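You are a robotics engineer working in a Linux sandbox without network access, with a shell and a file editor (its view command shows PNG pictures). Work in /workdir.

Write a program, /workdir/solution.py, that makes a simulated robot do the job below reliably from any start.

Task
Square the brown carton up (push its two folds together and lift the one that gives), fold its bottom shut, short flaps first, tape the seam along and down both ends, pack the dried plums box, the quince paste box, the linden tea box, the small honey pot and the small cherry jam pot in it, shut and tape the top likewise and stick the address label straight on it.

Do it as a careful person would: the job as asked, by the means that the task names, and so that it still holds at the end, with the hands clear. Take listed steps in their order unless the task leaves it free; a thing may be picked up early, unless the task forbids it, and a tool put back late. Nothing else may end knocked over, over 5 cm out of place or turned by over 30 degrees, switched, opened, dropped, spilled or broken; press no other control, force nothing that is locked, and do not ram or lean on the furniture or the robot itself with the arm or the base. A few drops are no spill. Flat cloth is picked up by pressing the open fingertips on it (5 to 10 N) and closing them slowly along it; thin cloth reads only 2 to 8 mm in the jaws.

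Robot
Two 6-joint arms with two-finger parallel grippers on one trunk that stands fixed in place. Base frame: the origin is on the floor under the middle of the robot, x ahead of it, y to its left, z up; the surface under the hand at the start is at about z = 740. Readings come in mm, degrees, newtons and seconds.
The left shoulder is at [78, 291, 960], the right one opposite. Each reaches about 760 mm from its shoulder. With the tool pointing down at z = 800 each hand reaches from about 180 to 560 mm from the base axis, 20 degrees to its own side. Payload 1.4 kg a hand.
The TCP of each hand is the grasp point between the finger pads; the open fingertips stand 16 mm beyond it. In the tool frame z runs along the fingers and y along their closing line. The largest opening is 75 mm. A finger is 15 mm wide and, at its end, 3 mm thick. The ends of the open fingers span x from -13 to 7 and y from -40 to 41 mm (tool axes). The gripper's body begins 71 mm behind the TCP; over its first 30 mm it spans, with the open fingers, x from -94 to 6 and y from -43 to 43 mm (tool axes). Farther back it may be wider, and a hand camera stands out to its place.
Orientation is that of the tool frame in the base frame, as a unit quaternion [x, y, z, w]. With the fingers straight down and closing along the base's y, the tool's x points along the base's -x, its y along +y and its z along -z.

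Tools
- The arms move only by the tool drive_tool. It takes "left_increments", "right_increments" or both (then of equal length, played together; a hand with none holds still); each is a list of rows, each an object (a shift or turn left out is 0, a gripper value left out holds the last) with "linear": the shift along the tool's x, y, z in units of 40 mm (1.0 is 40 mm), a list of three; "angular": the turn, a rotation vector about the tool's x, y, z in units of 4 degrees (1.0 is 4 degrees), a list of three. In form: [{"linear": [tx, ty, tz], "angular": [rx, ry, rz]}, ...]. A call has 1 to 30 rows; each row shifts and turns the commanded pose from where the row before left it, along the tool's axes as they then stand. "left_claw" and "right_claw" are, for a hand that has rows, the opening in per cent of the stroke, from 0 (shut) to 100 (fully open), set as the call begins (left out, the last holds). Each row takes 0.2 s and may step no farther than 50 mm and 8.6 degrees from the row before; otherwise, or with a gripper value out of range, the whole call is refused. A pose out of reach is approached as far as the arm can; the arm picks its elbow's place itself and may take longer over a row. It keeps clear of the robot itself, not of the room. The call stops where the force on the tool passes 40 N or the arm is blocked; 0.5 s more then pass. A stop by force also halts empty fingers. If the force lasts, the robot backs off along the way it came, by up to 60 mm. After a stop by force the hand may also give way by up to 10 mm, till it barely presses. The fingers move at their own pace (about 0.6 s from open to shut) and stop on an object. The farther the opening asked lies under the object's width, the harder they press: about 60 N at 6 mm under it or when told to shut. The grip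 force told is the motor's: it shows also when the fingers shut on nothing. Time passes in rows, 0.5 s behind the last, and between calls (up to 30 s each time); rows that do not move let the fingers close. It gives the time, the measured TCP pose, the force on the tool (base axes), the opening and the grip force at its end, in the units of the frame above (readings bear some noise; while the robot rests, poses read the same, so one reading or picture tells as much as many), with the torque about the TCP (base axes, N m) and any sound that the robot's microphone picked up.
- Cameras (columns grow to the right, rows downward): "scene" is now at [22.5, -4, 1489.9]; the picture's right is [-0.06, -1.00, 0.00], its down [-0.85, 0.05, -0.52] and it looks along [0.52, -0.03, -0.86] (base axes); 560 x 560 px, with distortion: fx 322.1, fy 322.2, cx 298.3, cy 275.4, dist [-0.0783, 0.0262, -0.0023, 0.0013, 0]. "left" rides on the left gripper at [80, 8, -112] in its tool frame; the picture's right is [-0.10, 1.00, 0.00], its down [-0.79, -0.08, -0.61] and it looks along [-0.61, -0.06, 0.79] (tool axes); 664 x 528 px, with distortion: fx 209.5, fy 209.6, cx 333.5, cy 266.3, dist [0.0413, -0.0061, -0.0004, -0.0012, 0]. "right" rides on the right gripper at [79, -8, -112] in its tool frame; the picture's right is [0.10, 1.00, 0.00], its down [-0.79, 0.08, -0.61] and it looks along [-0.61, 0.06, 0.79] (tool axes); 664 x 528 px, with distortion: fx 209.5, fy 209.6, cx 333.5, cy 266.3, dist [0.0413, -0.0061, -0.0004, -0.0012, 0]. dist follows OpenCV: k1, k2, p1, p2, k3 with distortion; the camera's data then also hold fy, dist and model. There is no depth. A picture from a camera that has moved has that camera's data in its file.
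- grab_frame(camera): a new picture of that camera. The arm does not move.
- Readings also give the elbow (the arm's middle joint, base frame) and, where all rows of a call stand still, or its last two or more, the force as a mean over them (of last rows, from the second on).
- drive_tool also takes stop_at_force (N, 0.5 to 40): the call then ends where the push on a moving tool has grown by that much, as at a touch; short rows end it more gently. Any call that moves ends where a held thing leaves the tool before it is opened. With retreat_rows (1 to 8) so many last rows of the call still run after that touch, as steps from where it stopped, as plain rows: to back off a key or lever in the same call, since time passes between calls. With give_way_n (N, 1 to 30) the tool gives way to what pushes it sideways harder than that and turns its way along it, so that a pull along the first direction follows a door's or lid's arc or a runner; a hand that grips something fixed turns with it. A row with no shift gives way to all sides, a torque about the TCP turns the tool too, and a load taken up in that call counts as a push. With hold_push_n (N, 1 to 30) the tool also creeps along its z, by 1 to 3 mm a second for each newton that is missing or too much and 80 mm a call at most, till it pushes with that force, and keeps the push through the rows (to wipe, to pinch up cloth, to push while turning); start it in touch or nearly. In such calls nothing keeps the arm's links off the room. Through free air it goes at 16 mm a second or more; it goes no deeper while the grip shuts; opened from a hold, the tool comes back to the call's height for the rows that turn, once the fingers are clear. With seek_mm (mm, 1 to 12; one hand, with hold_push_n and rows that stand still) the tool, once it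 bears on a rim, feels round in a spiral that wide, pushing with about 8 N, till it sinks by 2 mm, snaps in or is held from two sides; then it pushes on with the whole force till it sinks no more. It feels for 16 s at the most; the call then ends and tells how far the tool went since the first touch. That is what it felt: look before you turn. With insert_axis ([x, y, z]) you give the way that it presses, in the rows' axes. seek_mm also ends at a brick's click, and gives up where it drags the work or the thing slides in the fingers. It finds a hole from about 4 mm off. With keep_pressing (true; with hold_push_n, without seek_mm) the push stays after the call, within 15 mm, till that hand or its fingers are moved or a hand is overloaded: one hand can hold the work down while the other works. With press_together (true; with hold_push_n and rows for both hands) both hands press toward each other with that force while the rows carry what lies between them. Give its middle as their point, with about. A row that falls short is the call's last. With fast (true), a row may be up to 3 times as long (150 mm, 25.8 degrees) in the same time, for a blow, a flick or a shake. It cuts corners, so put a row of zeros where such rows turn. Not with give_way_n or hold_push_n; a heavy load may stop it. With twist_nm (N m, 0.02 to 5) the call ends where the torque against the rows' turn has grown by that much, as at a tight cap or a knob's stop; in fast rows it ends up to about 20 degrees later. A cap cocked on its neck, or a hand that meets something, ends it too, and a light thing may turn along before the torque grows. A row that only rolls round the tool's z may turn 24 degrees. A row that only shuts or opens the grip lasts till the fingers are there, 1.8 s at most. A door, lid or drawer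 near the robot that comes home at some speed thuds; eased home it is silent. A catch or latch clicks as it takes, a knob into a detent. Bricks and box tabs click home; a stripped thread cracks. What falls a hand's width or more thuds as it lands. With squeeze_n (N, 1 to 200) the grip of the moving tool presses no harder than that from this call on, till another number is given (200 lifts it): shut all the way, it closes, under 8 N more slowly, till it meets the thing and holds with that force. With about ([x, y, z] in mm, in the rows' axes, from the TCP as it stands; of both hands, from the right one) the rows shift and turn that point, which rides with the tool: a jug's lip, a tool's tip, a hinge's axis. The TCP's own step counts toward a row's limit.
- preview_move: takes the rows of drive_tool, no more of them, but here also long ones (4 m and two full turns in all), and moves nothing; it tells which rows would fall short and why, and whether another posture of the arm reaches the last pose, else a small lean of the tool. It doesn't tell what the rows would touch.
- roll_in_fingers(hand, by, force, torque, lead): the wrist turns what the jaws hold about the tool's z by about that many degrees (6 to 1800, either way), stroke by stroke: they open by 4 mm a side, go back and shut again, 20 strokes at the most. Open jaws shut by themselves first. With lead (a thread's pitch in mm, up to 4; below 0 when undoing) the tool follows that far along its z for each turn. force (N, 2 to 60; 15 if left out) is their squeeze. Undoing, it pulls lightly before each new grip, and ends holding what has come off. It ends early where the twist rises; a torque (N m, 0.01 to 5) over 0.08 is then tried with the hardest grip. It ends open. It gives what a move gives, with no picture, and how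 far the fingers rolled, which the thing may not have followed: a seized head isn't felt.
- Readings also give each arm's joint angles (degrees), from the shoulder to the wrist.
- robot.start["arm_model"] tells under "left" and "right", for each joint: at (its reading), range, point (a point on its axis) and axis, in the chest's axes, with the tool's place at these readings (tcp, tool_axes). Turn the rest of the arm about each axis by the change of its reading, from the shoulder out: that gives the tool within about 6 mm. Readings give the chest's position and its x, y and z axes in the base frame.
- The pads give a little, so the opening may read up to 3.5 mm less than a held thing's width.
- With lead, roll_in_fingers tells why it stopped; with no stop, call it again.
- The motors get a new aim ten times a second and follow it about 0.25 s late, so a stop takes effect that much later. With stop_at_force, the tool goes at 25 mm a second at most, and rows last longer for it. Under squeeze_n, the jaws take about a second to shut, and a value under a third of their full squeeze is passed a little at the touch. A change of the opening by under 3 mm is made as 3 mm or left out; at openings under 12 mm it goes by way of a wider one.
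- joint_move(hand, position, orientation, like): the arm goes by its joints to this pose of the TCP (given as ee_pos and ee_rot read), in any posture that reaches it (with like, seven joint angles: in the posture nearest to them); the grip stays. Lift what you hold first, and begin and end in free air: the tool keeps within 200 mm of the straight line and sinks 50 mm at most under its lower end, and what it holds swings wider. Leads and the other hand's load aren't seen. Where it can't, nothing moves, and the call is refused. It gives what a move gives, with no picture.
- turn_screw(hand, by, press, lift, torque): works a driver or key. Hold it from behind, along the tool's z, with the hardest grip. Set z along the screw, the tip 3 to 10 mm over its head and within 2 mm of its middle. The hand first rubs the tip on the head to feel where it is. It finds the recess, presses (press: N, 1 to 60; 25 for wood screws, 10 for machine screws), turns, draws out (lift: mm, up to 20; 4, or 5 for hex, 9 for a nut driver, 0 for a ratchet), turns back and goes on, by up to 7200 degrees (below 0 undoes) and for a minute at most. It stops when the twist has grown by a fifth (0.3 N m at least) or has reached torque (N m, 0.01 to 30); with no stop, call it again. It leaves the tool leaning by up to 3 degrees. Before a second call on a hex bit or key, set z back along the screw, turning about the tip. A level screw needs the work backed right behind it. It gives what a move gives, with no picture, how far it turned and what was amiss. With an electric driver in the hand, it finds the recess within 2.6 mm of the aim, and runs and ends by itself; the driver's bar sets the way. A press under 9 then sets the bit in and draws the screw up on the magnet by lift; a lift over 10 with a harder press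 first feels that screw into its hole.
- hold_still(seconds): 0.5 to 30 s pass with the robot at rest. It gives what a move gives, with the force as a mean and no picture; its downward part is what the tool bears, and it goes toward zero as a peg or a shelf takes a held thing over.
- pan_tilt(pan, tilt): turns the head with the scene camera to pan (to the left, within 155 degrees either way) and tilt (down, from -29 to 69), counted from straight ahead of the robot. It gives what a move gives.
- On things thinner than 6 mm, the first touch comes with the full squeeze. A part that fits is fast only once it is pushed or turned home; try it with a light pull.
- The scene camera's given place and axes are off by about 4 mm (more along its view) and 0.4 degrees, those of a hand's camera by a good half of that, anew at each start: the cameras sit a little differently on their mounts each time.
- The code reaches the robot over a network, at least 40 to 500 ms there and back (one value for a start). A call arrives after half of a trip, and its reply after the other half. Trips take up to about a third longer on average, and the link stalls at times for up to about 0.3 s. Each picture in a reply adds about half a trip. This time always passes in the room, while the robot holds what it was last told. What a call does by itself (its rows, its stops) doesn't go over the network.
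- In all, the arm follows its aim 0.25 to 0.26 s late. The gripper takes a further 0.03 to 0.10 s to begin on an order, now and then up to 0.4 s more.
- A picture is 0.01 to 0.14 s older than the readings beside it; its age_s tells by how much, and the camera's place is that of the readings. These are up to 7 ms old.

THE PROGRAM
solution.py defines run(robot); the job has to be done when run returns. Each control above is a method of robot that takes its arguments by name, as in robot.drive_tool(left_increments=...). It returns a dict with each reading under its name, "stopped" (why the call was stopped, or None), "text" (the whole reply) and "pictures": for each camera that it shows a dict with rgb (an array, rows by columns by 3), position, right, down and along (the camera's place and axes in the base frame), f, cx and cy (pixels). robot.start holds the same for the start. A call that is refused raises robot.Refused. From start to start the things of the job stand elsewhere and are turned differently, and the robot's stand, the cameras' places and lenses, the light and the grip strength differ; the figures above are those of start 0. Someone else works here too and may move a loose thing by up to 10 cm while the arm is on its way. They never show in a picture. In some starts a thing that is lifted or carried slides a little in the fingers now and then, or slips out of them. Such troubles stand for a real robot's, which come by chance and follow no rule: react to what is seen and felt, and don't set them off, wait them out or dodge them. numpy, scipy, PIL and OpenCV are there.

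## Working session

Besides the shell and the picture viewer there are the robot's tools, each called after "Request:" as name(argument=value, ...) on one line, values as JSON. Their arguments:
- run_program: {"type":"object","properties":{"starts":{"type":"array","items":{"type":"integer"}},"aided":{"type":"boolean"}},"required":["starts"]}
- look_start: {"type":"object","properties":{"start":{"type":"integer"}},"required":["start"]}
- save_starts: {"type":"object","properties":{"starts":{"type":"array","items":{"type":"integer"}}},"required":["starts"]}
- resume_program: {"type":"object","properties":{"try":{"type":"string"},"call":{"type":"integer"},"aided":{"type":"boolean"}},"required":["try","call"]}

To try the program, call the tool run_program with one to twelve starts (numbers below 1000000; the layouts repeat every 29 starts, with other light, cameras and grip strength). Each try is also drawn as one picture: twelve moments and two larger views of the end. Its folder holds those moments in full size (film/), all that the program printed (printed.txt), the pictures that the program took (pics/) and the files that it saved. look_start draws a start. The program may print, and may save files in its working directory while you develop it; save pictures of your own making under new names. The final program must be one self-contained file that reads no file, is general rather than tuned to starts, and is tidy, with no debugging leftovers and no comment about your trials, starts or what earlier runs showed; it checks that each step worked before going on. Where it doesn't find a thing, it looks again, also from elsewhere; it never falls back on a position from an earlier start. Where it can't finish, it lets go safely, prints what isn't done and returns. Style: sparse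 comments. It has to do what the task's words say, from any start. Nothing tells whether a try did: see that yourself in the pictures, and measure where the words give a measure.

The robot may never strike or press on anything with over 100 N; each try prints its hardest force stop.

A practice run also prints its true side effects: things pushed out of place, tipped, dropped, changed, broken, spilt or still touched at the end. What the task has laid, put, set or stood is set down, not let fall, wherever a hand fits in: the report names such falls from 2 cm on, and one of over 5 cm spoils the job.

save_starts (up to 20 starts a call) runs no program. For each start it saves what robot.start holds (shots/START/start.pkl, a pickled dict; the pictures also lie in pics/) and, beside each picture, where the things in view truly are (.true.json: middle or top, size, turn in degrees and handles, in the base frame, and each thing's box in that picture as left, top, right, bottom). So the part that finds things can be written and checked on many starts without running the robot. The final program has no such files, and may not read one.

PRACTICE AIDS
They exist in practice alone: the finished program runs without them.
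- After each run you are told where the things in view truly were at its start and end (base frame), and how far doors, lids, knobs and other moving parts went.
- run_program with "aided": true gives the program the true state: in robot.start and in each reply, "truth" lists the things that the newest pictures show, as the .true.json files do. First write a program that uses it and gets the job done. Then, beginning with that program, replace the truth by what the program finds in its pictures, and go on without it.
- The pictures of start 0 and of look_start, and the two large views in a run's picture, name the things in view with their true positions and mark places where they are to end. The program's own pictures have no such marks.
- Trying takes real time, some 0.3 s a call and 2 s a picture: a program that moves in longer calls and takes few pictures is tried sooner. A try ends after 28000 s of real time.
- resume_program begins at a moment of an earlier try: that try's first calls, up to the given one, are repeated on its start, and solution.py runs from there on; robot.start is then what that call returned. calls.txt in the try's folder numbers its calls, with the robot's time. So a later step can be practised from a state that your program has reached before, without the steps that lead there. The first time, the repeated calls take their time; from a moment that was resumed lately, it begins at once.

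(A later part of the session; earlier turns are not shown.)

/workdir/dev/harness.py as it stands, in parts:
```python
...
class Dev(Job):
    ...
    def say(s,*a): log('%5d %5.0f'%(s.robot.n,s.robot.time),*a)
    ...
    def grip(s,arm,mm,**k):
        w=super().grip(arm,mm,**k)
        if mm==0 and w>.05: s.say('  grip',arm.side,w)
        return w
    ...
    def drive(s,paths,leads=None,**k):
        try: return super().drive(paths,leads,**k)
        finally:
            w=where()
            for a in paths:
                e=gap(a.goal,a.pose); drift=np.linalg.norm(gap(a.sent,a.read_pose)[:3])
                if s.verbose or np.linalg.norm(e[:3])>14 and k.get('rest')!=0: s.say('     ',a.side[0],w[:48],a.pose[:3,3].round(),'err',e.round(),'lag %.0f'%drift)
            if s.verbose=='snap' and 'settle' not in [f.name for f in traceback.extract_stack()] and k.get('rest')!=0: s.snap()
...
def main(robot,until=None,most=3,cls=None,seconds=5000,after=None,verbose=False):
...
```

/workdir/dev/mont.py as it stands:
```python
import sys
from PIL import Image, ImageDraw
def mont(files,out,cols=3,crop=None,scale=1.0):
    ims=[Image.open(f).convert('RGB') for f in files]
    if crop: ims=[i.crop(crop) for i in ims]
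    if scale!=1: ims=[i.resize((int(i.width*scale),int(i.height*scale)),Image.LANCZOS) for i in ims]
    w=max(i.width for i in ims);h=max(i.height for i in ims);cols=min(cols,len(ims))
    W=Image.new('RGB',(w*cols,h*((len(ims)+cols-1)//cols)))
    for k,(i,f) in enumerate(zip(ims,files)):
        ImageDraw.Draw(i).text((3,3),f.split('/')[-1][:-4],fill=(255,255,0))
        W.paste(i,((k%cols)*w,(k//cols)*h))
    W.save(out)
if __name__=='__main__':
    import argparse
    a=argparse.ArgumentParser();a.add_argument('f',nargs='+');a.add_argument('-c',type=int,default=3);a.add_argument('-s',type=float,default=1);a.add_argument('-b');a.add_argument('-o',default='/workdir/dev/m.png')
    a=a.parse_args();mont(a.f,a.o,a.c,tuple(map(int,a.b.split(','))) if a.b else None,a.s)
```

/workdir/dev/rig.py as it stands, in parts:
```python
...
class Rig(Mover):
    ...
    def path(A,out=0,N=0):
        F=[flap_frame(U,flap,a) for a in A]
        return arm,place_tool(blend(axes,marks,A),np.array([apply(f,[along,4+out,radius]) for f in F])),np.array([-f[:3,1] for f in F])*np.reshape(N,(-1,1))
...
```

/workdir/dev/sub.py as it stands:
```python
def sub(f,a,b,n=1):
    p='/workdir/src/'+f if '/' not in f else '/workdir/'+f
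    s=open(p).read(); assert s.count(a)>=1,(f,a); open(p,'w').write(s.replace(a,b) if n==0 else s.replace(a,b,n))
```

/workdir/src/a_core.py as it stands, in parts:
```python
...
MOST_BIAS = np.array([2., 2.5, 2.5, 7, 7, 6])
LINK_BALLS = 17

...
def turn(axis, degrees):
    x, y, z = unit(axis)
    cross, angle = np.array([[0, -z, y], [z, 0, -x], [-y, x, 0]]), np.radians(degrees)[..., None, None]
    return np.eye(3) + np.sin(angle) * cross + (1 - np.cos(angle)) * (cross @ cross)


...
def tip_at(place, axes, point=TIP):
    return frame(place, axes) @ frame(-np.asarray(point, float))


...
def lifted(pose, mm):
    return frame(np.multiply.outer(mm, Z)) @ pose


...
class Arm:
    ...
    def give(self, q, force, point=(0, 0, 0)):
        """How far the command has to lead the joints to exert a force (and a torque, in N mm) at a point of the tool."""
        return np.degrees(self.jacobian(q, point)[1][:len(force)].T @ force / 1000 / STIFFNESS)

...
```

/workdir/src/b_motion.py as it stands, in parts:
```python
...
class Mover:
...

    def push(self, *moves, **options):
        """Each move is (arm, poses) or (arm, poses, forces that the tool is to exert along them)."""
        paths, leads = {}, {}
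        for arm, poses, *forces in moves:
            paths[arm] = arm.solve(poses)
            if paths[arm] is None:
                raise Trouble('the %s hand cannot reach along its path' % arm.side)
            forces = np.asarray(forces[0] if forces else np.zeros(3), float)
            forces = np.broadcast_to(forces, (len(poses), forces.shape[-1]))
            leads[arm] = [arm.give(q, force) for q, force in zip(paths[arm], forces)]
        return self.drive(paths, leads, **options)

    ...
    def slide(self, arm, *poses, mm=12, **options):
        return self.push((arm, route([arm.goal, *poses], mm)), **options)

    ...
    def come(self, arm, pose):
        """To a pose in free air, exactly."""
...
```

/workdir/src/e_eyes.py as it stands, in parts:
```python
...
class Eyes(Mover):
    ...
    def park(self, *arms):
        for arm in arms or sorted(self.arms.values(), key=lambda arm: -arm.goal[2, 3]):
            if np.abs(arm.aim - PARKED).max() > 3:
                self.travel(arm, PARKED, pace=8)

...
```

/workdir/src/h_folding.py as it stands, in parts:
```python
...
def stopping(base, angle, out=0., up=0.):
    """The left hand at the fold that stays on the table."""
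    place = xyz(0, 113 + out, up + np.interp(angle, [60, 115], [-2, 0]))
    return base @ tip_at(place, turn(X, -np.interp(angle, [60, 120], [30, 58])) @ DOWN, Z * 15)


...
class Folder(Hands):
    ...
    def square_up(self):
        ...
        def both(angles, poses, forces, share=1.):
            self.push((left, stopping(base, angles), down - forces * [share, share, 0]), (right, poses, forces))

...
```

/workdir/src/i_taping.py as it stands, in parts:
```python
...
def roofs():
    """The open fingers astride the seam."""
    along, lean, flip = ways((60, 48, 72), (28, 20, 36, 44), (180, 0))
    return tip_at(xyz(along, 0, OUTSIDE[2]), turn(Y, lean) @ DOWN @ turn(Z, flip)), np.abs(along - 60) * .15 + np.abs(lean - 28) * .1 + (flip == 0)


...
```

Request:
resume_program(try="080_start12", call=362, aided=true)

```text
start 12: the program ran to its end; ended at 726 s after 32 calls; force stops 0; side effects: none; picture: runs/082_start12/film.png
truly, at the start (base frame, mm): brown carton middle [440.0, 25.0, 742.0], turned -90.0 degrees; dried plums box middle [327.0, 244.0, 758.0], turned 77.0 degrees; brown carton inside top [395.0, 25.0, 818.0], turned -90.0 degrees; quince paste box middle [357.0, 420.0, 754.0], turned -6.0 degrees; linden tea box middle [530.0, 435.0, 760.0], turned -176.0 degrees; small honey pot middle [483.0, -488.0, 761.0], turned 83.0 degrees; small cherry jam pot middle [563.0, -473.0, 761.0], turned 130.0 degrees; address label middle [550.0, 240.0, 815.0], turned -90.0 degrees; red tape gun middle [456.0, -341.0, 769.0], turned 2.0 degrees; brown carton left bottom flap middle [355.0, 60.0, 748.0], turned to 0.0 degrees (shut 90.0, open 0.0); brown carton front bottom flap middle [351.0, 25.0, 742.0], turned to 0.0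 degrees (shut 90.0, open 0.0); brown carton left wall middle [440.0, 60.0, 748.0], turned to 2.0 degrees (shut 90.0, open 0.0); brown carton right bottom flap middle [355.0, -160.0, 744.0], turned to -0.0 degrees (shut 90.0, open 0.0); brown carton left top flap middle [525.0, 60.0, 748.0], turned to 0.0 degrees (shut 90.0, open 0.0); brown carton back bottom flap middle [351.0, -125.0, 751.0], turned to 0.0 degrees (shut 90.0, open 0.0); label feeder middle [576.0, 240.0, 777.0], turned -90.0 degrees
truly, at the end (base frame, mm): brown carton middle [318.0, -79.0, 866.0], turned -81.0 degrees; dried plums box middle [444.0, 350.0, 758.0], turned 30.0 degrees; quince paste box middle [357.0, 420.0, 754.0], turned -6.0 degrees; linden tea box middle [530.0, 435.0, 760.0], turned -176.0 degrees; small honey pot middle [365.0, -619.0, 761.0], turned -8.0 degrees; small cherry jam pot middle [318.0, -439.0, 761.0], turned 40.0 degrees; address label middle [550.0, 240.0, 815.0], turned -90.0 degrees; brown carton left wall middle [377.0, 42.0, 866.0], turned to 89.2 degrees (shut 90.0, open 0.0); label feeder middle [576.0, 240.0, 777.0], turned -90.0 degrees; brown carton left bottom flap middle [382.0, 4.0, 915.0], turned to 86.6 degrees (shut 90.0, open 0.0); brown carton front top flap middle [317.0, -79.0, 778.0], turned to -0.5 degrees (shut 90.0, open 0.0); brown carton back wall middle [470.0, -58.0, 866.0], turned to 90.8 degrees (shut 90.0, open 0.0); brown carton back bottom flap middle [469.0, -58.0, 955.0], turned to 0.8 degrees (shut 90.0, open 0.0); brown carton front bottom flap middle [341.0, -76.0, 947.0], turned to 38.7 degrees (shut 90.0, open 0.0); brown carton right bottom flap middle [405.0, -142.0, 917.0], turned to 84.9 degrees (shut 90.0, open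 0.0); red tape gun middle [416.0, -484.0, 769.0], turned 21.0 degrees
truly, parts that move: brown carton left bottom flap turns from 90 (shut) to 0 (open) degrees: 0 at the start, 0 to 86.6 on the way, 86.6 at the end; brown carton front bottom flap turns from 90 (shut) to 0 (open) degrees: 0 at the start, 0 to 38.7 on the way, 38.7 at the end; brown carton left wall turns from 90 (shut) to 0 (open) degrees: 2 at the start, 2 to 89.2 on the way, 89.2 at the end; brown carton right bottom flap turns from 90 (shut) to 0 (open) degrees: -0 at the start, -0 to 84.9 on the way, 84.9 at the end; brown carton left top flap turns from 90 (shut) to 0 (open) degrees: 0 at the start, 0 to 0 on the way, 0 at the end; brown carton back bottom flap turns from 90 (shut) to 0 (open) degrees: 0 at the start, 0 to 0.8 on the way, 0.8 at the end; brown carton back wall turns from 90 (shut) to 0 (open) degrees: 90.8 at the start, 90.8 to 90.8 on the way, 90.8 at the end; brown carton front top flap turns from 90 (shut) to 0 (open) degrees: -0.5 at the start, -0.5 to -0.5 on the way, -0.5 at the end
FAILED fold the other long flap of the bottom: stopped in row 6 (left hand): the arm was blocked (hand on something outside); the commanded pose is now the measured one; troubles 0; sim 726 s, real 39 s
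```

```bash
cd /workdir; cut -c1-330 runs/082*/log.txt
```

```text
resumed /workdir/runs/080_start12/marks.pkl 362
  385   713       l  [398. 160. 749.] err [-12.   6.  -1.   1.   1.   0.] lag 119
  386   714       l  [397. 160. 749.] err [-13.   7.  -2.   1.   1.   0.] lag 125
  387   716       l  [397. 161. 749.] err [-13.   7.  -2.   1.   1.   0.] lag 131
  388   717       l  [397. 161. 749.] err [-13.   7.  -2.   1.   1.  -0.] lag 137
  389   718       l  [397. 161. 748.] err [-13.   7.  -2.   1.   1.  -0.] lag 144
  390   720       l  [396. 161. 748.] err [-14.   7.  -2.   1.   1.   0.] lag 150
  391   721       l  [396. 161. 748.] err [-14.   7.  -2.   1.   1.   0.] lag 156
  392   722       l  [396. 160. 748.] err [-14.   7.  -3.   1.   1.  -0.] lag 163
   TEXT 393 left hand out of reach, approached as far as the arm can: row 1 (row 1: the arm would meet the robot's body; short by 7.0 mm and 1.0 degrees)
  393   723 j4 26 an arm fell short of its path [ 0.4  8.   4.1 19.5  0.6 -0.3] [-135.6   59.8  -67.    13.3   28.6   -0.4] [-3.3, 0.7, 32.4]
   TEXT 394 stopped in row 6 (left hand): the arm was blocked (hand on something outside); the commanded pose is now the measured one
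  394   726 END FAILED fold the other long flap of the bottom: stopped in row 6 (left hand): the arm was blocked (hand on something outside); the commanded pose is now the measured one
```

```bash
cd /workdir; cat > solution.py <<'E'
import sys; sys.path[:0]=['/workdir/src','/workdir/dev']
from harness import *
def exp(j):
    a=j.right; j.grip(a,0)
    for axes,lead in (turn(Y,-42)@DOWN,[0,.15,.15,1,0,0]),(turn(Y,-30)@DOWN,[0,.3,.3,1,0,0]):
        p=tip_at([570,-290,TABLE],axes); j.come(a,lifted(p,30)); j.slide(a,p); q=a.aim
        for k in [4,8,12,15,*range(17,45)]:
            try: j.drive({a:[q]},{a:[np.array(lead)*k]},rest=4); s=None; before=(a.sent_q-a.read_q,gap(a.read_pose,a.sent),j.reply['right_ft_force'])
            except Trouble as t: s=t
            if s: j.say(k,s,*before); break
        j.slide(a,lifted(a.goal,40)); j.park()
def run(robot): main(robot, until='fold the other', most=1, after=exp)
E
```

```text
(no output)
```

Request:
resume_program(try="080_start12", call=362, aided=true)

```text
start 12: the program ran to its end; ended at 692 s after 7 calls; force stops 1, the hardest at 40 N; side effects: none; picture: runs/083_start12/film.png
truly, at the start (base frame, mm): brown carton middle [440.0, 25.0, 742.0], turned -90.0 degrees; dried plums box middle [327.0, 244.0, 758.0], turned 77.0 degrees; brown carton inside top [395.0, 25.0, 818.0], turned -90.0 degrees; quince paste box middle [357.0, 420.0, 754.0], turned -6.0 degrees; linden tea box middle [530.0, 435.0, 760.0], turned -176.0 degrees; small honey pot middle [483.0, -488.0, 761.0], turned 83.0 degrees; small cherry jam pot middle [563.0, -473.0, 761.0], turned 130.0 degrees; address label middle [550.0, 240.0, 815.0], turned -90.0 degrees; red tape gun middle [456.0,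 -341.0, 769.0], turned 2.0 degrees; brown carton left bottom flap middle [355.0, 60.0, 748.0], turned to 0.0 degrees (shut 90.0, open 0.0); brown carton front bottom flap middle [351.0, 25.0, 742.0], turned to 0.0 degrees (shut 90.0, open 0.0); brown carton left wall middle [440.0, 60.0, 748.0], turned to 2.0 degrees (shut 90.0, open 0.0); brown carton right bottom flap middle [355.0, -160.0, 744.0], turned to -0.0 degrees (shut 90.0, open 0.0); brown carton left top flap middle [525.0, 60.0, 748.0], turned to 0.0 degrees (shut 90.0, open 0.0); brown carton back bottom flap middle [351.0, -125.0, 751.0], turned to 0.0 degrees (shut 90.0, open 0.0); label feeder middle [576.0, 240.0, 777.0], turned -90.0 degrees
truly, at the end (base frame, mm): brown carton middle [318.0, -79.0, 866.0], turned -81.0 degrees; dried plums box middle [444.0, 350.0, 758.0], turned 30.0 degrees; quince paste box middle [357.0, 420.0, 754.0], turned -6.0 degrees; linden tea box middle [530.0, 435.0, 760.0], turned -176.0 degrees; small honey pot middle [365.0, -619.0, 761.0], turned -8.0 degrees; small cherry jam pot middle [318.0, -439.0, 761.0], turned 40.0 degrees; address label middle [550.0, 240.0, 815.0], turned -90.0 degrees; red tape gun middle [416.0, -484.0, 769.0], turned 21.0 degrees; brown carton right bottom flap middle [405.0, -142.0, 917.0], turned to 84.9 degrees (shut 90.0, open 0.0); brown carton back wall middle [470.0, -58.0, 866.0], turned to 90.8 degrees (shut 90.0, open 0.0); brown carton back bottom flap middle [469.0, -58.0, 955.0], turned to 0.8 degrees (shut 90.0, open 0.0); brown carton front top flap middle [317.0, -79.0, 778.0], turned to -0.5 degrees (shut 90.0, open 0.0); leaflet middle [799.0, -50.0, 873.0], turned -90.0 degrees; brown carton front bottom flap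 middle [341.0, -76.0, 947.0], turned to 38.7 degrees (shut 90.0, open 0.0); brown carton left bottom flap middle [382.0, 4.0, 915.0], turned to 86.6 degrees (shut 90.0, open 0.0); brown carton left wall middle [377.0, 42.0, 866.0], turned to 89.2 degrees (shut 90.0, open 0.0)
truly, parts that move: brown carton left bottom flap turns from 90 (shut) to 0 (open) degrees: 0 at the start, 0 to 86.6 on the way, 86.6 at the end; brown carton front bottom flap turns from 90 (shut) to 0 (open) degrees: 0 at the start, 0 to 38.7 on the way, 38.7 at the end; brown carton left wall turns from 90 (shut) to 0 (open) degrees: 2 at the start, 2 to 89.2 on the way, 89.2 at the end; brown carton right bottom flap turns from 90 (shut) to 0 (open) degrees: -0 at the start, -0 to 84.9 on the way, 84.9 at the end; brown carton left top flap turns from 90 (shut) to 0 (open) degrees: 0 at the start, 0 to 0 on the way, 0 at the end; brown carton back bottom flap turns from 90 (shut) to 0 (open) degrees: 0 at the start, 0 to 0.8 on the way, 0.8 at the end; brown carton back wall turns from 90 (shut) to 0 (open) degrees: 90.8 at the start, 90.8 to 90.8 on the way, 90.8 at the end; brown carton front top flap turns from 90 (shut) to 0 (open) degrees: -0.5 at the start, -0.5 to -0.5 on the way, -0.5 at the end
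FAILED fold the other long flap of the bottom: stopped in row 4 (right hand): the force on the tool passed its limit at 40 N (the readings are from after the stop); the commanded pose is now the measured one; troubles 0; sim 692 s, real 8 s
```

```bash
cd /workdir; cut -c1-330 runs/083*/log.txt
```

```text
resumed /workdir/runs/080_start12/marks.pkl 362
   TEXT 369 stopped in row 4 (right hand): the force on the tool passed its limit at 40 N (the readings are from after the stop); the commanded pose is now the me
  369   692 END FAILED fold the other long flap of the bottom: stopped in row 4 (right hand): the force on the tool passed its limit at 40 N (the readings are from after the stop); the commanded pose is now the measured one
```

```bash
cd /workdir; tail -9 runs/083*/calls.txt; tail -8 runs/081*/calls.txt; ls runs/083*/film; python3 dev/mont.py -c 2 $(ls runs/083*/film/* | tail -2)
```

```text
361 678.4 s grab_frame
362 680.1 s hold_still
363 681.2 s drive_tool
364 681.7 s preview_move
365 686.0 s drive_tool
366 687.3 s drive_tool
367 688.6 s drive_tool
368 689.9 s drive_tool
369 691.5 s drive_tool
361 678.4 s grab_frame
362 680.1 s hold_still
363 681.4 s drive_tool
364 682.7 s preview_move
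365 687.8 s drive_tool
366 689.1 s drive_tool
367 690.5 s drive_tool
368 692.2 s drive_tool
00_678s.png
01_678s.png
02_678s.png
03_678s.png
04_678s.png
05_678s.png
06_692s.png
07_692s.png
08_692s.png
09_692s.png
10_692s.png
11_692s.png
```

View /workdir/dev/m.png

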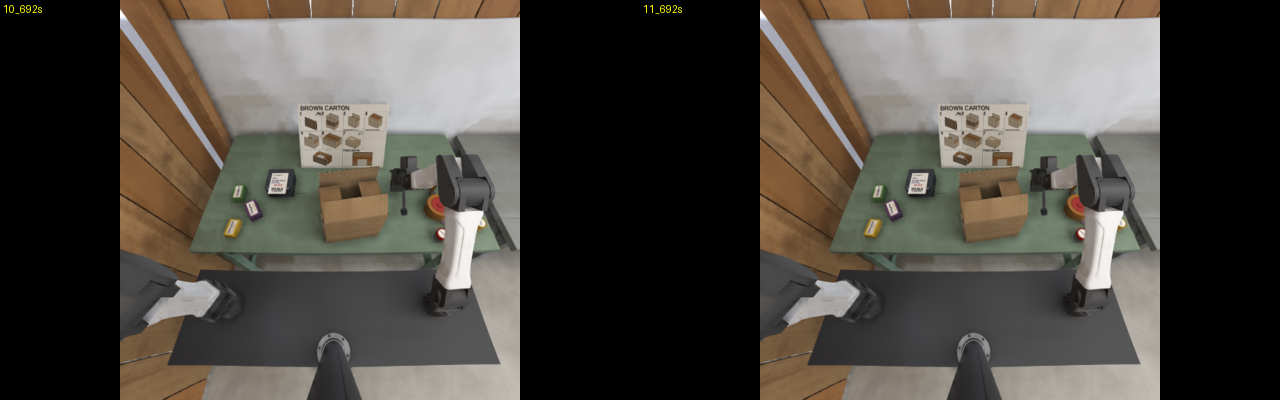

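```bash
cd /workdir; sed -i 's/j.slide(a,p); q=a.aim/j.slide(a,lifted(p,3),mm=3); q=a.aim/; s/turn(Y,-42)/turn(Y,-38)/' solution.py
```

```text
(no output)
```

Request:
resume_program(try="080_start12", call=362, aided=true)

```text
start 12: the program ran to its end; ended at 739 s after 28 calls; force stops 0; side effects: none; picture: runs/084_start12/film.png
truly, at the start (base frame, mm): brown carton middle [440.0, 25.0, 742.0], turned -90.0 degrees; dried plums box middle [327.0, 244.0, 758.0], turned 77.0 degrees; brown carton inside top [395.0, 25.0, 818.0], turned -90.0 degrees; quince paste box middle [357.0, 420.0, 754.0], turned -6.0 degrees; linden tea box middle [530.0, 435.0, 760.0], turned -176.0 degrees; small honey pot middle [483.0, -488.0, 761.0], turned 83.0 degrees; small cherry jam pot middle [563.0, -473.0, 761.0], turned 130.0 degrees; address label middle [550.0, 240.0, 815.0], turned -90.0 degrees; red tape gun middle [456.0, -341.0, 769.0], turned 2.0 degrees; brown carton left bottom flap middle [355.0, 60.0, 748.0], turned to 0.0 degrees (shut 90.0, open 0.0); brown carton front bottom flap middle [351.0, 25.0, 742.0], turned to 0.0 degrees (shut 90.0, open 0.0); brown carton left wall middle [440.0, 60.0, 748.0], turned to 2.0 degrees (shut 90.0, open 0.0); brown carton right bottom flap middle [355.0, -160.0, 744.0], turned to -0.0 degrees (shut 90.0, open 0.0); brown carton left top flap middle [525.0, 60.0, 748.0], turned to 0.0 degrees (shut 90.0, open 0.0); brown carton back bottom flap middle [351.0, -125.0, 751.0], turned to 0.0 degrees (shut 90.0, open 0.0); label feeder middle [576.0, 240.0, 777.0], turned -90.0 degrees
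truly, at the end (base frame, mm): brown carton middle [318.0, -79.0, 866.0], turned -81.0 degrees; dried plums box middle [444.0, 350.0, 758.0], turned 30.0 degrees; quince paste box middle [357.0, 420.0, 754.0], turned -6.0 degrees; linden tea box middle [530.0, 435.0, 760.0], turned -176.0 degrees; small honey pot middle [365.0, -619.0, 761.0], turned -8.0 degrees; small cherry jam pot middle [318.0, -439.0, 761.0], turned 40.0 degrees; address label middle [550.0, 240.0, 815.0], turned -90.0 degrees; red tape gun middle [416.0, -484.0, 769.0], turned 21.0 degrees
truly, parts that move: brown carton left bottom flap turns from 90 (shut) to 0 (open) degrees: 0 at the start, 0 to 86.6 on the way, 86.6 at the end; brown carton front bottom flap turns from 90 (shut) to 0 (open) degrees: 0 at the start, 0 to 38.7 on the way, 38.7 at the end; brown carton left wall turns from 90 (shut) to 0 (open) degrees: 2 at the start, 2 to 89.2 on the way, 89.2 at the end; brown carton right bottom flap turns from 90 (shut) to 0 (open) degrees: -0 at the start, -0 to 84.9 on the way, 84.9 at the end; brown carton left top flap turns from 90 (shut) to 0 (open) degrees: 0 at the start, 0 to 0 on the way, 0 at the end; brown carton back bottom flap turns from 90 (shut) to 0 (open) degrees: 0 at the start, 0 to 0.8 on the way, 0.8 at the end; brown carton back wall turns from 90 (shut) to 0 (open) degrees: 90.8 at the start, 90.8 to 90.8 on the way, 90.8 at the end; brown carton front top flap turns from 90 (shut) to 0 (open) degrees: -0.5 at the start, -0.5 to -0.5 on the way, -0.5 at the end
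fold the other long flap of the bottom; troubles 0; sim 739 s, real 43 s
```

```bash
cd /workdir; cut -c1-330 runs/084*/log.txt | grep -v "  r  "
```

```text
resumed /workdir/runs/080_start12/marks.pkl 362
   TEXT 372 stopped in row 5 (right hand): the arm was blocked (hand on something outside); the commanded pose is now the measured one
  372   700 15 stopped in row 5 (right hand): the arm was blocked (hand on something outside); the commanded pose is now the measured one [-0.4  4.   2.1  8.7 -0.4  0.3] [-66.4  -3.5 -53.2   0.1  14.9  -0.5] [3.5, 0.3, 9.4]
   TEXT 386 stopped in row 5 (right hand): the arm was blocked (hand on something outside); the commanded pose is now the measured one
  386   730 15 stopped in row 5 (right hand): the arm was blocked (hand on something outside); the commanded pose is now the measured one [-0.2  5.9  4.   9.3  0.6  0.3] [-91.8  -6.  -66.9  -1.1  19.2  -0.7] [1.1, 0.3, 16.3]
  390   739 END fold the other long flap of the bottom
```

```bash
cd /workdir; cat dev/sub.py
python3 - <<'E'
import sys; sys.path.insert(0,'dev')
from sub import sub
sub('src/a_core.py',"LINK_BALLS = 17","MOST_LEAD = 11                                           # degrees; beyond it a resting arm counts as blocked\nLINK_BALLS = 17")
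sub('src/b_motion.py','''    def push(self, *moves, **options):''','''    def push(self, *moves, most=MOST_LEAD, **options):''')
sub('src/b_motion.py','''            leads[arm] = [arm.give(q, force) for q, force in zip(paths[arm], forces)]
''','''            lead = np.array([arm.give(q, force) for q, force in zip(paths[arm], forces)])
            leads[arm] = lead * most / np.abs(lead).max(1, keepdims=True, initial=most)
''')
sub('src/h_folding.py','''            self.push((left, stopping(base, angles), down - forces * [share, share, 0]), (right, poses, forces))''','''            self.push((left, stopping(base, angles), down - forces * [share, share, 0]), (right, poses, forces), most=30, rest=0)''')
sub('src/i_taping.py','''(28, 20, 36, 44), (180, 0))''','''(28, 20, 34), (180, 0))''')
sub('src/i_taping.py','''np.abs(lean - 28) * .1 + (flip == 0)''','''(lean > 28) * 3 + (flip == 0) * 8''')
E
cat > solution.py <<'E'
import sys; sys.path[:0]=['/workdir/src','/workdir/dev']
from harness import *
def run(robot): main(robot, until='stick', most=1)
E
```

```text
def sub(f,a,b,n=1):
    p='/workdir/src/'+f if '/' not in f else '/workdir/'+f
    s=open(p).read(); assert s.count(a)>=1,(f,a); open(p,'w').write(s.replace(a,b) if n==0 else s.replace(a,b,n))
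```

Request:
resume_program(try="080_start12", call=362, aided=true)

```text
start 12: the program ran to its end; ended at 1042 s after 192 calls; force stops 0; side effects: none; picture: runs/085_start12/film.png
truly, at the start (base frame, mm): brown carton middle [440.0, 25.0, 742.0], turned -90.0 degrees; dried plums box middle [327.0, 244.0, 758.0], turned 77.0 degrees; brown carton inside top [395.0, 25.0, 818.0], turned -90.0 degrees; quince paste box middle [357.0, 420.0, 754.0], turned -6.0 degrees; linden tea box middle [530.0, 435.0, 760.0], turned -176.0 degrees; small honey pot middle [483.0, -488.0, 761.0], turned 83.0 degrees; small cherry jam pot middle [563.0, -473.0, 761.0], turned 130.0 degrees; address label middle [550.0, 240.0, 815.0], turned -90.0 degrees; red tape gun middle [456.0, -341.0, 769.0], turned 2.0 degrees; brown carton left bottom flap middle [355.0, 60.0, 748.0], turned to 0.0 degrees (shut 90.0, open 0.0); brown carton front bottom flap middle [351.0, 25.0, 742.0], turned to 0.0 degrees (shut 90.0, open 0.0); brown carton left wall middle [440.0, 60.0, 748.0], turned to 2.0 degrees (shut 90.0, open 0.0); brown carton right bottom flap middle [355.0, -160.0, 744.0], turned to -0.0 degrees (shut 90.0, open 0.0); brown carton left top flap middle [525.0, 60.0, 748.0], turned to 0.0 degrees (shut 90.0, open 0.0); brown carton back bottom flap middle [351.0, -125.0, 751.0], turned to 0.0 degrees (shut 90.0, open 0.0); label feeder middle [576.0, 240.0, 777.0], turned -90.0 degrees
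truly, at the end (base frame, mm): brown carton middle [420.0, -198.0, 866.0], turned -37.0 degrees; dried plums box middle [444.0, 350.0, 758.0], turned 30.0 degrees; brown carton inside top [466.0, -137.0, 911.0], turned -37.0 degrees; quince paste box middle [357.0, 420.0, 754.0], turned -6.0 degrees; linden tea box middle [530.0, 435.0, 760.0], turned -176.0 degrees; small honey pot middle [365.0, -619.0, 761.0], turned -8.0 degrees; small cherry jam pot middle [318.0, -439.0, 761.0], turned 40.0 degrees; address label middle [550.0, 240.0, 815.0], turned -90.0 degrees; red tape gun middle [419.0, -482.0, 769.0], turned 26.0 degrees
truly, parts that move: brown carton left bottom flap turns from 90 (shut) to 0 (open) degrees: 0 at the start, 0 to 90 on the way, 87.2 at the end; brown carton front bottom flap turns from 90 (shut) to 0 (open) degrees: 0 at the start, 0 to 90.3 on the way, 42.4 at the end; brown carton left wall turns from 90 (shut) to 0 (open) degrees: 2 at the start, 2 to 90.2 on the way, 89 at the end; brown carton right bottom flap turns from 90 (shut) to 0 (open) degrees: -0 at the start, -0 to 90 on the way, 87.8 at the end; brown carton left top flap turns from 90 (shut) to 0 (open) degrees: 0 at the start, 0 to 0.8 on the way, 0.8 at the end; brown carton back bottom flap turns from 90 (shut) to 0 (open) degrees: 0 at the start, 0 to 90.3 on the way, 52.6 at the end; brown carton back wall turns from 90 (shut) to 0 (open) degrees: 90.8 at the start, 89.8 to 92.6 on the way, 91 at the end; brown carton front top flap turns from 90 (shut) to 0 (open) degrees: -0.5 at the start, -0.5 to 1.5 on the way, 1.5 at the end
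GAVE UP at tape the bottom; troubles 2; sim 1039 s, real 409 s
```

```bash
cd /workdir; cut -c1-250 runs/085*/log.txt; ls runs/085*/pics/*.png | tr '\n' ' ' | sed 's/runs.085_start12.pics.//g'
```

```text
resumed /workdir/runs/080_start12/marks.pkl 362
  363   682 MARK 12 fold the other long flap of the bottom
  364   682   box [394.5 -69.3  99.8] [87, 85, 37, 1] expected [394.2 -69.2  99.7] [87, 85, 37, 0]
  364   682    truth  none
  364   682   carry [394.5 -69.3  99.8] [ 490. -135.  132.]
  377   705   grip left 2.6
  382   716       l release:64<carry:188<ready:207<fold_long:205<att [525. -64. 983.] err [  0.  -3. -15.   1.   1.  -0.] lag 17
  386   726   box [ 492.9 -138.7  133. ] [88, 85, 37, 0] expected [ 490. -135.  132.] [87, 85, 37, 1]
  386   726    truth  [491.0, -137.0] 132 
  386   726   ready room 13
  395   742   grip left 2.6
  401   758 MARK 12 fold the other long flap of the bottom
  405   766   box [ 493.9 -141.5  133.6] [88, 88, 35, 39] expected [ 492.9 -138.7  133. ] [86, 86, 37, 40]
  405   766    truth  [491.0, -140.0] 133 
  406   768 MARK 13 tape the bottom
  407   768   box [ 493.8 -141.4  133.6] [88, 87, 35, 39] expected [ 493.9 -141.5  133.6] [88, 88, 35, 39]
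  407   768    truth  [491.0, -140.0] 133 
  407   768   ready room 14
  407   768   see tape gun [ 364.3 -523.3   21.5] err [ 3.5 -0.9  0.5]
  412   779   confirm tape gun moved [-0.2  1.5  0.2] err [3.4 0.6 0.6]
  420   791   grip right 21.8
  438   831   feel [0.  0.  6.9]
  445   846   feel [2. 0. 0.]
   TEXT 486 the left forearm leant on something, up to 5 N
  506   947   tape (np.float64(-5.0), np.float64(-62.0)) False 0 False
  506   947   put tape gun [ 364.3 -523.3   21.5]
  516   978 MARK 13 tape the bottom
  519   983   box [ 498.4 -139.   128.6] [90, 91, 50, 91] expected [ 493.8 -141.4  133.6] [90, 90, 90, 90]
  519   983    truth  none
  519   983   carry [ 498.4 -139.   128.6] [ 490. -150.  138.]
  533  1011   grip left 2.6
  539  1020       l release:64<carry:188<ready:207<tape_up:147<attem [ 455. -143.  953.] err [ -2.  -4. -16.   1.   1.  -0.] lag 7
  540  1023       l park:114<locate:235<see_box:258<ready:208<tape_u [ 453. -139.  988.] err [ -4.  -0. -30.   3.   3.  -0.] lag 23
  544  1031   box [ 469.8 -138.6  143.9] [90, 90, 40, 92] expected [ 490. -150.  138.] [90, 91, 50, 91]
  544  1031    truth  [466.0, -137.0] 143 
  544  1031   ready room 12
  544  1031   see tape gun [ 369.7 -525.7   25.9] err [ 2.4 -0.7 -0.1]
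  544  1031 TROUBLE Trouble('there is no room to take the tape gun') enough:37<choose_grasp:76<tape_up:150<attempt:192
  547  1031    truth snap [466.0, -137.0] 143 
  550  1039 MARK 13 tape the bottom
  551  1039   box [ 470.  -138.7  143.9] [89, 89, 40, 91] expected [ 469.8 -138.6  143.9] [90, 90, 40, 92]
  551  1039    truth  [466.0, -137.0] 143 
  551  1039   ready room 12
  551  1039   see tape gun [ 369.7 -525.8   26. ] err [ 2.4 -0.8 -0. ]
  551  1039 TROUBLE Trouble('there is no room to take the tape gun') enough:37<choose_grasp:76<tape_up:150<attempt:192
  554  1039    truth snap [466.0, -137.0] 143 
  554  1039 END GAVE UP at tape the bottom
419_scene.png 442_scene.png 462_scene.png 464_scene.png 469_right.png 580_scene.png 605_scene.png 606_left.png 607_right.png 608_scene.png 612_scene.png 613_left.png 614_right.png 615_scene.png 
```

```bash
cd /workdir; grep -n "RIP" dev/rig.py | cut -c1-250; grep -h "heard" runs/0[567]*/log.txt | sort | uniq -c | sort -rn | head -5; ls runs/085*/film; python3 dev/mont.py -c 3 -b 200,150,480,380 -s 2 runs/085*/pics/{464,580,605}_scene.png
```

```text
147:GRIP=frame([12,0,-3],turn(Y,-35)@DOWN)
      9    TEXT heard: rip
      3    TEXT heard: snap
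      1    TEXT heard: snap, rip
00_678s.png
01_682s.png
02_726s.png
03_766s.png
04_768s.png
05_809s.png
06_897s.png
07_947s.png
08_1031s.png
09_1034s.png
10_1042s.png
11_1042s.png
```

View /workdir/dev/m.png

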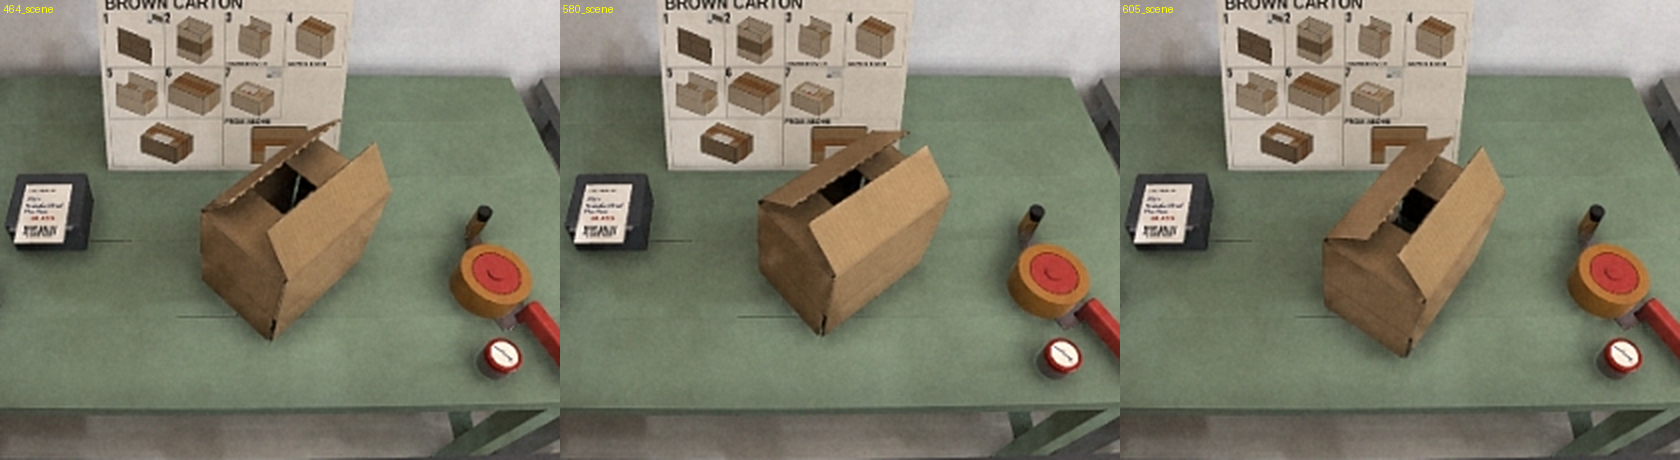

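```bash
cd /workdir; sed -n 145,157p dev/rig.py | cut -c1-260; sed -n 173,232p dev/rig.py | cut -c1-300; python3 dev/mont.py -c 2 -b 200,100,480,300 -s 3 runs/085*/film/0[67]*
```

```text
    return uframe(b.box(guess=U3))
ROLLER=np.array([206,-33,0.])
GRIP=frame([12,0,-3],turn(Y,-35)@DOWN)
BACK=frame([25,0,-3],turn(Y,-20)@DOWN@turn(Z,180))
GUN=np.vstack([chain([-72,0,0],[40,0,0],17,5),*[[[100+28*np.cos(t),26+28*np.sin(t),0,30]] for t in np.arange(0,6.2,.9)],*[chain([150,-15,z],[200,-25,z],19,3) for z in(-12,12)]])
def pickgun(b,G,hold,a=None):
    a=a or b.right; T=G@hold; b.grip(a,60); b.travel(a,T@frame([0,0,-60])); b.slide(a,T,mm=8); b.settle(a); b.grip(a,0)
    b.blocks.pop('red tape gun',None); b.mem['held']=1; b.mem['hold']=hold
    a.weight=4.5; a.middle=apply(inverse(hold),[76,14,5]); a.load=np.c_[apply(inverse(hold),GUN[:,:3]),GUN[:,3]]
    b.slide(a,frame([0,0,20])@T,mm=4); b.slide(a,frame([0,0,120])@T)
def gunat(U,s,h,th):
    """roller axis at s along the seam, h over the carton's middle; travels toward +x"""
    return U@frame([s,0,h],np.c_[-Z,-X,Y]@turn(Z,-th))@frame(-ROLLER)
        Ts.append(T); Ws.append(np.r_[F,np.cross(apply(U,p)-T[:3,3],F)])
    return b.follow(R,Ts,np.array(Ws),apply(inverse(hold),ROLLER),[U[:3,:3]@seam(d)[1] if f>0 else None for d,f in zip(D,N)],**k)
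def gunlog(b,U):
    R=b.right; G=R.pose@inverse(b.mem['hold']); t=b.truth.get('red tape gun')
    log('   roller',apply(inverse(U),apply(G,ROLLER)),'true-est',U[:3,:3].T@(t['centre']-apply(G,[66.7,17.7,0])) if t else None,'F',-U[:3,:3].T@(b.reply['right_ft_force']+Z*R.weight),'bias',R.bias,[n for n in b.truth if 'tape' in n and 'gun' not in n])
def fine(b,U,D,th,N,out=0,step=1,**k):
    D,th,N,out=np.broadcast_arrays(np.atleast_1d(D),th,N,out); o=[]; b.mute=True
    for i in range(0,len(D),step):
        s=slice(i,i+step); ok=roll(b,U,D[s],th[s],N[s],out[s],step=step,**k)
        p=apply(inverse(U),apply(b.right.pose@inverse(b.mem['hold']),ROLLER))
        h=[l[7:] for l in b.reply['text'].split('\n') if l.startswith('heard')]
        o.append('%.0f/%.1f:(%.0f,%.1f)%s'%(D[s][-1],N[s][-1],p[0],p[2],'*'+h[0].upper() if h else ''))
        if not ok: o.append('STOP'); break
    b.mute=False; log(' '.join(o))
Q=12*np.pi/2; END=2*Q+2*(HALF[0]+1.8)
def corner(b,U,d0,d1,th0,th1,N=4,step=3):
    """release at d0, round the edge in the air, press again at d1"""
    fine(b,U,[d0]*2,th0,[1.5,0],[0,1.5],step=2)
    D=np.linspace(d0,d1,10)[1:]; fine(b,U,D,np.linspace(th0,th1,10)[1:],0,[3,4,4,4,4,4,4,3,2],step=3)
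    fine(b,U,[d1]*5,th1,[0,0,1,2.5,N],[2,.5,0,0,0],step=1)
def viewpose(b,a,cam,target,ups=(25,32,18)):
    d=unit(np.array(target,float)-cam); Ts=[]
    for up in ups:
        v=np.array([0,-np.sin(np.radians(up)),np.cos(np.radians(up))]); R0=Rotation.align_vectors([d],[v])[0].as_matrix()
        Ts+=[frame(cam,turn(d,r)@R0)@inverse(a.lens) for r in range(0,360,10)]
    q,r=a.joints(np.array(Ts)); sc=np.minimum(np.minimum(r*1.5,b.room(a,q)+5),25)
    (print if b.dry else log)('view %.0f'%sc.max()); return Ts[sc.argmax()]
def probe(b,arm,way,step=9,most=6):
    """moves along way until the hand stays behind; returns the pose there"""
    start=arm.goal; off=way@(arm.pose[:3,3]-start[:3,3]); at=0
    for _ in range(most):
        b.slide(arm,frame(way*(at+step))@start,mm=3)
        now=way@(arm.pose[:3,3]-start[:3,3])-off
        if now-at<step*.4: return arm.pose
        at=now
    raise Trouble('nothing felt')
def steady_pose(b,arm,U,others,points,lean=62):
    A=ATTITUDES[-ATTITUDES[:,2,2]>np.cos(np.radians(lean))]
    T=np.concatenate([place_tool(A,apply(U,p)) for p in points]); q,r=arm.joints(T); T,q,r=T[r>6],q[r>6],r[r>6]; bl=arm.balls(q)
    ok=(bl[:,LINK_BALLS:,2]-bl[:,LINK_BALLS:,3]).min(1)>T[0,2,3]-22
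    low=(bl[:,LINK_BALLS:,2]-bl[:,LINK_BALLS:,3]).min(1)-apply(U,points[0])[2]
    c=np.min([ball_distance(bl,o[None])-25 for o in others]+[b.self_room(bl)+10,r*1.5,np.full(len(r),35)],0)+8*-T[:,2,2]-99*(low<-5)
    k=c.argmax(); (print if b.dry else log)('steady %.0f'%c[k],apply(inverse(U),apply(T[k],TIP)),describe(T[k][:3,:3])); return T[k]
def tape(b,U,T1=5,T2=-50):
    L,R=b.left,b.right; hold=b.mem['hold']; x=U[:3,0]
    g=lambda d,th,out:gunat(U,*(seam(d)[0]-out*seam(d)[1])[[0,2]],th)@hold
    at=lambda T:apply(inverse(U),apply(T@inverse(hold),ROLLER))
    b.travel(R,g(Q+25,T1,16),margin=5); b.settle(R)
    dh=0 if b.dry else at(probe(b,R,-Z))[2]-seam(Q+25)[0][2]-.7
    U=U@frame([0,0,dh]); b.slide(R,g(Q+25,T1,16),g(Q/2,T1,20),g(-10,T1,16),g(-48,T1,16),mm=8); b.settle(R)
    ds=0 if b.dry else at(probe(b,R,x))[0]-seam(-48)[0][0]+.7
    U=U@frame([ds,0,0]); log('felt',ds,dh)
    fine(b,U,-48,T1,[1,2.5,4],step=3); fine(b,U,np.linspace(-45,-10,12),T1,4,step=3)
    corner(b,U,-10,Q+8,T1,T1)
    fine(b,U,np.arange(Q+13,125,5),T1,6,step=4); b.box()
    b.push((L,[L.goal]*4,np.outer([12,8,4,0],-Z))); b.slide(L,frame([0,0,40])@L.goal)
    b.travel(L,P(400,330,1080,20,20),ignore=['carton']); b.grip(L,0)
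    D=np.linspace(125,END-Q-9,24); fine(b,U,D,np.interp(D,[130,D[-1]],[T1,T2]),6,step=4); fine(b,U,D[-1],T2,[3,1],step=2); b.box()
    if not b.dry: dh=at(R.pose)[2]+1-seam(D[-1])[0][2]; U=U@frame([0,0,dh]); log('dh',dh)
    T=steady_pose(b,L,U,R.balls(R.solve([g(d,T2,0) for d in(D[-1],END,END+45)])),[[s,-52,52.5] for s in(-40,10,60)])
```

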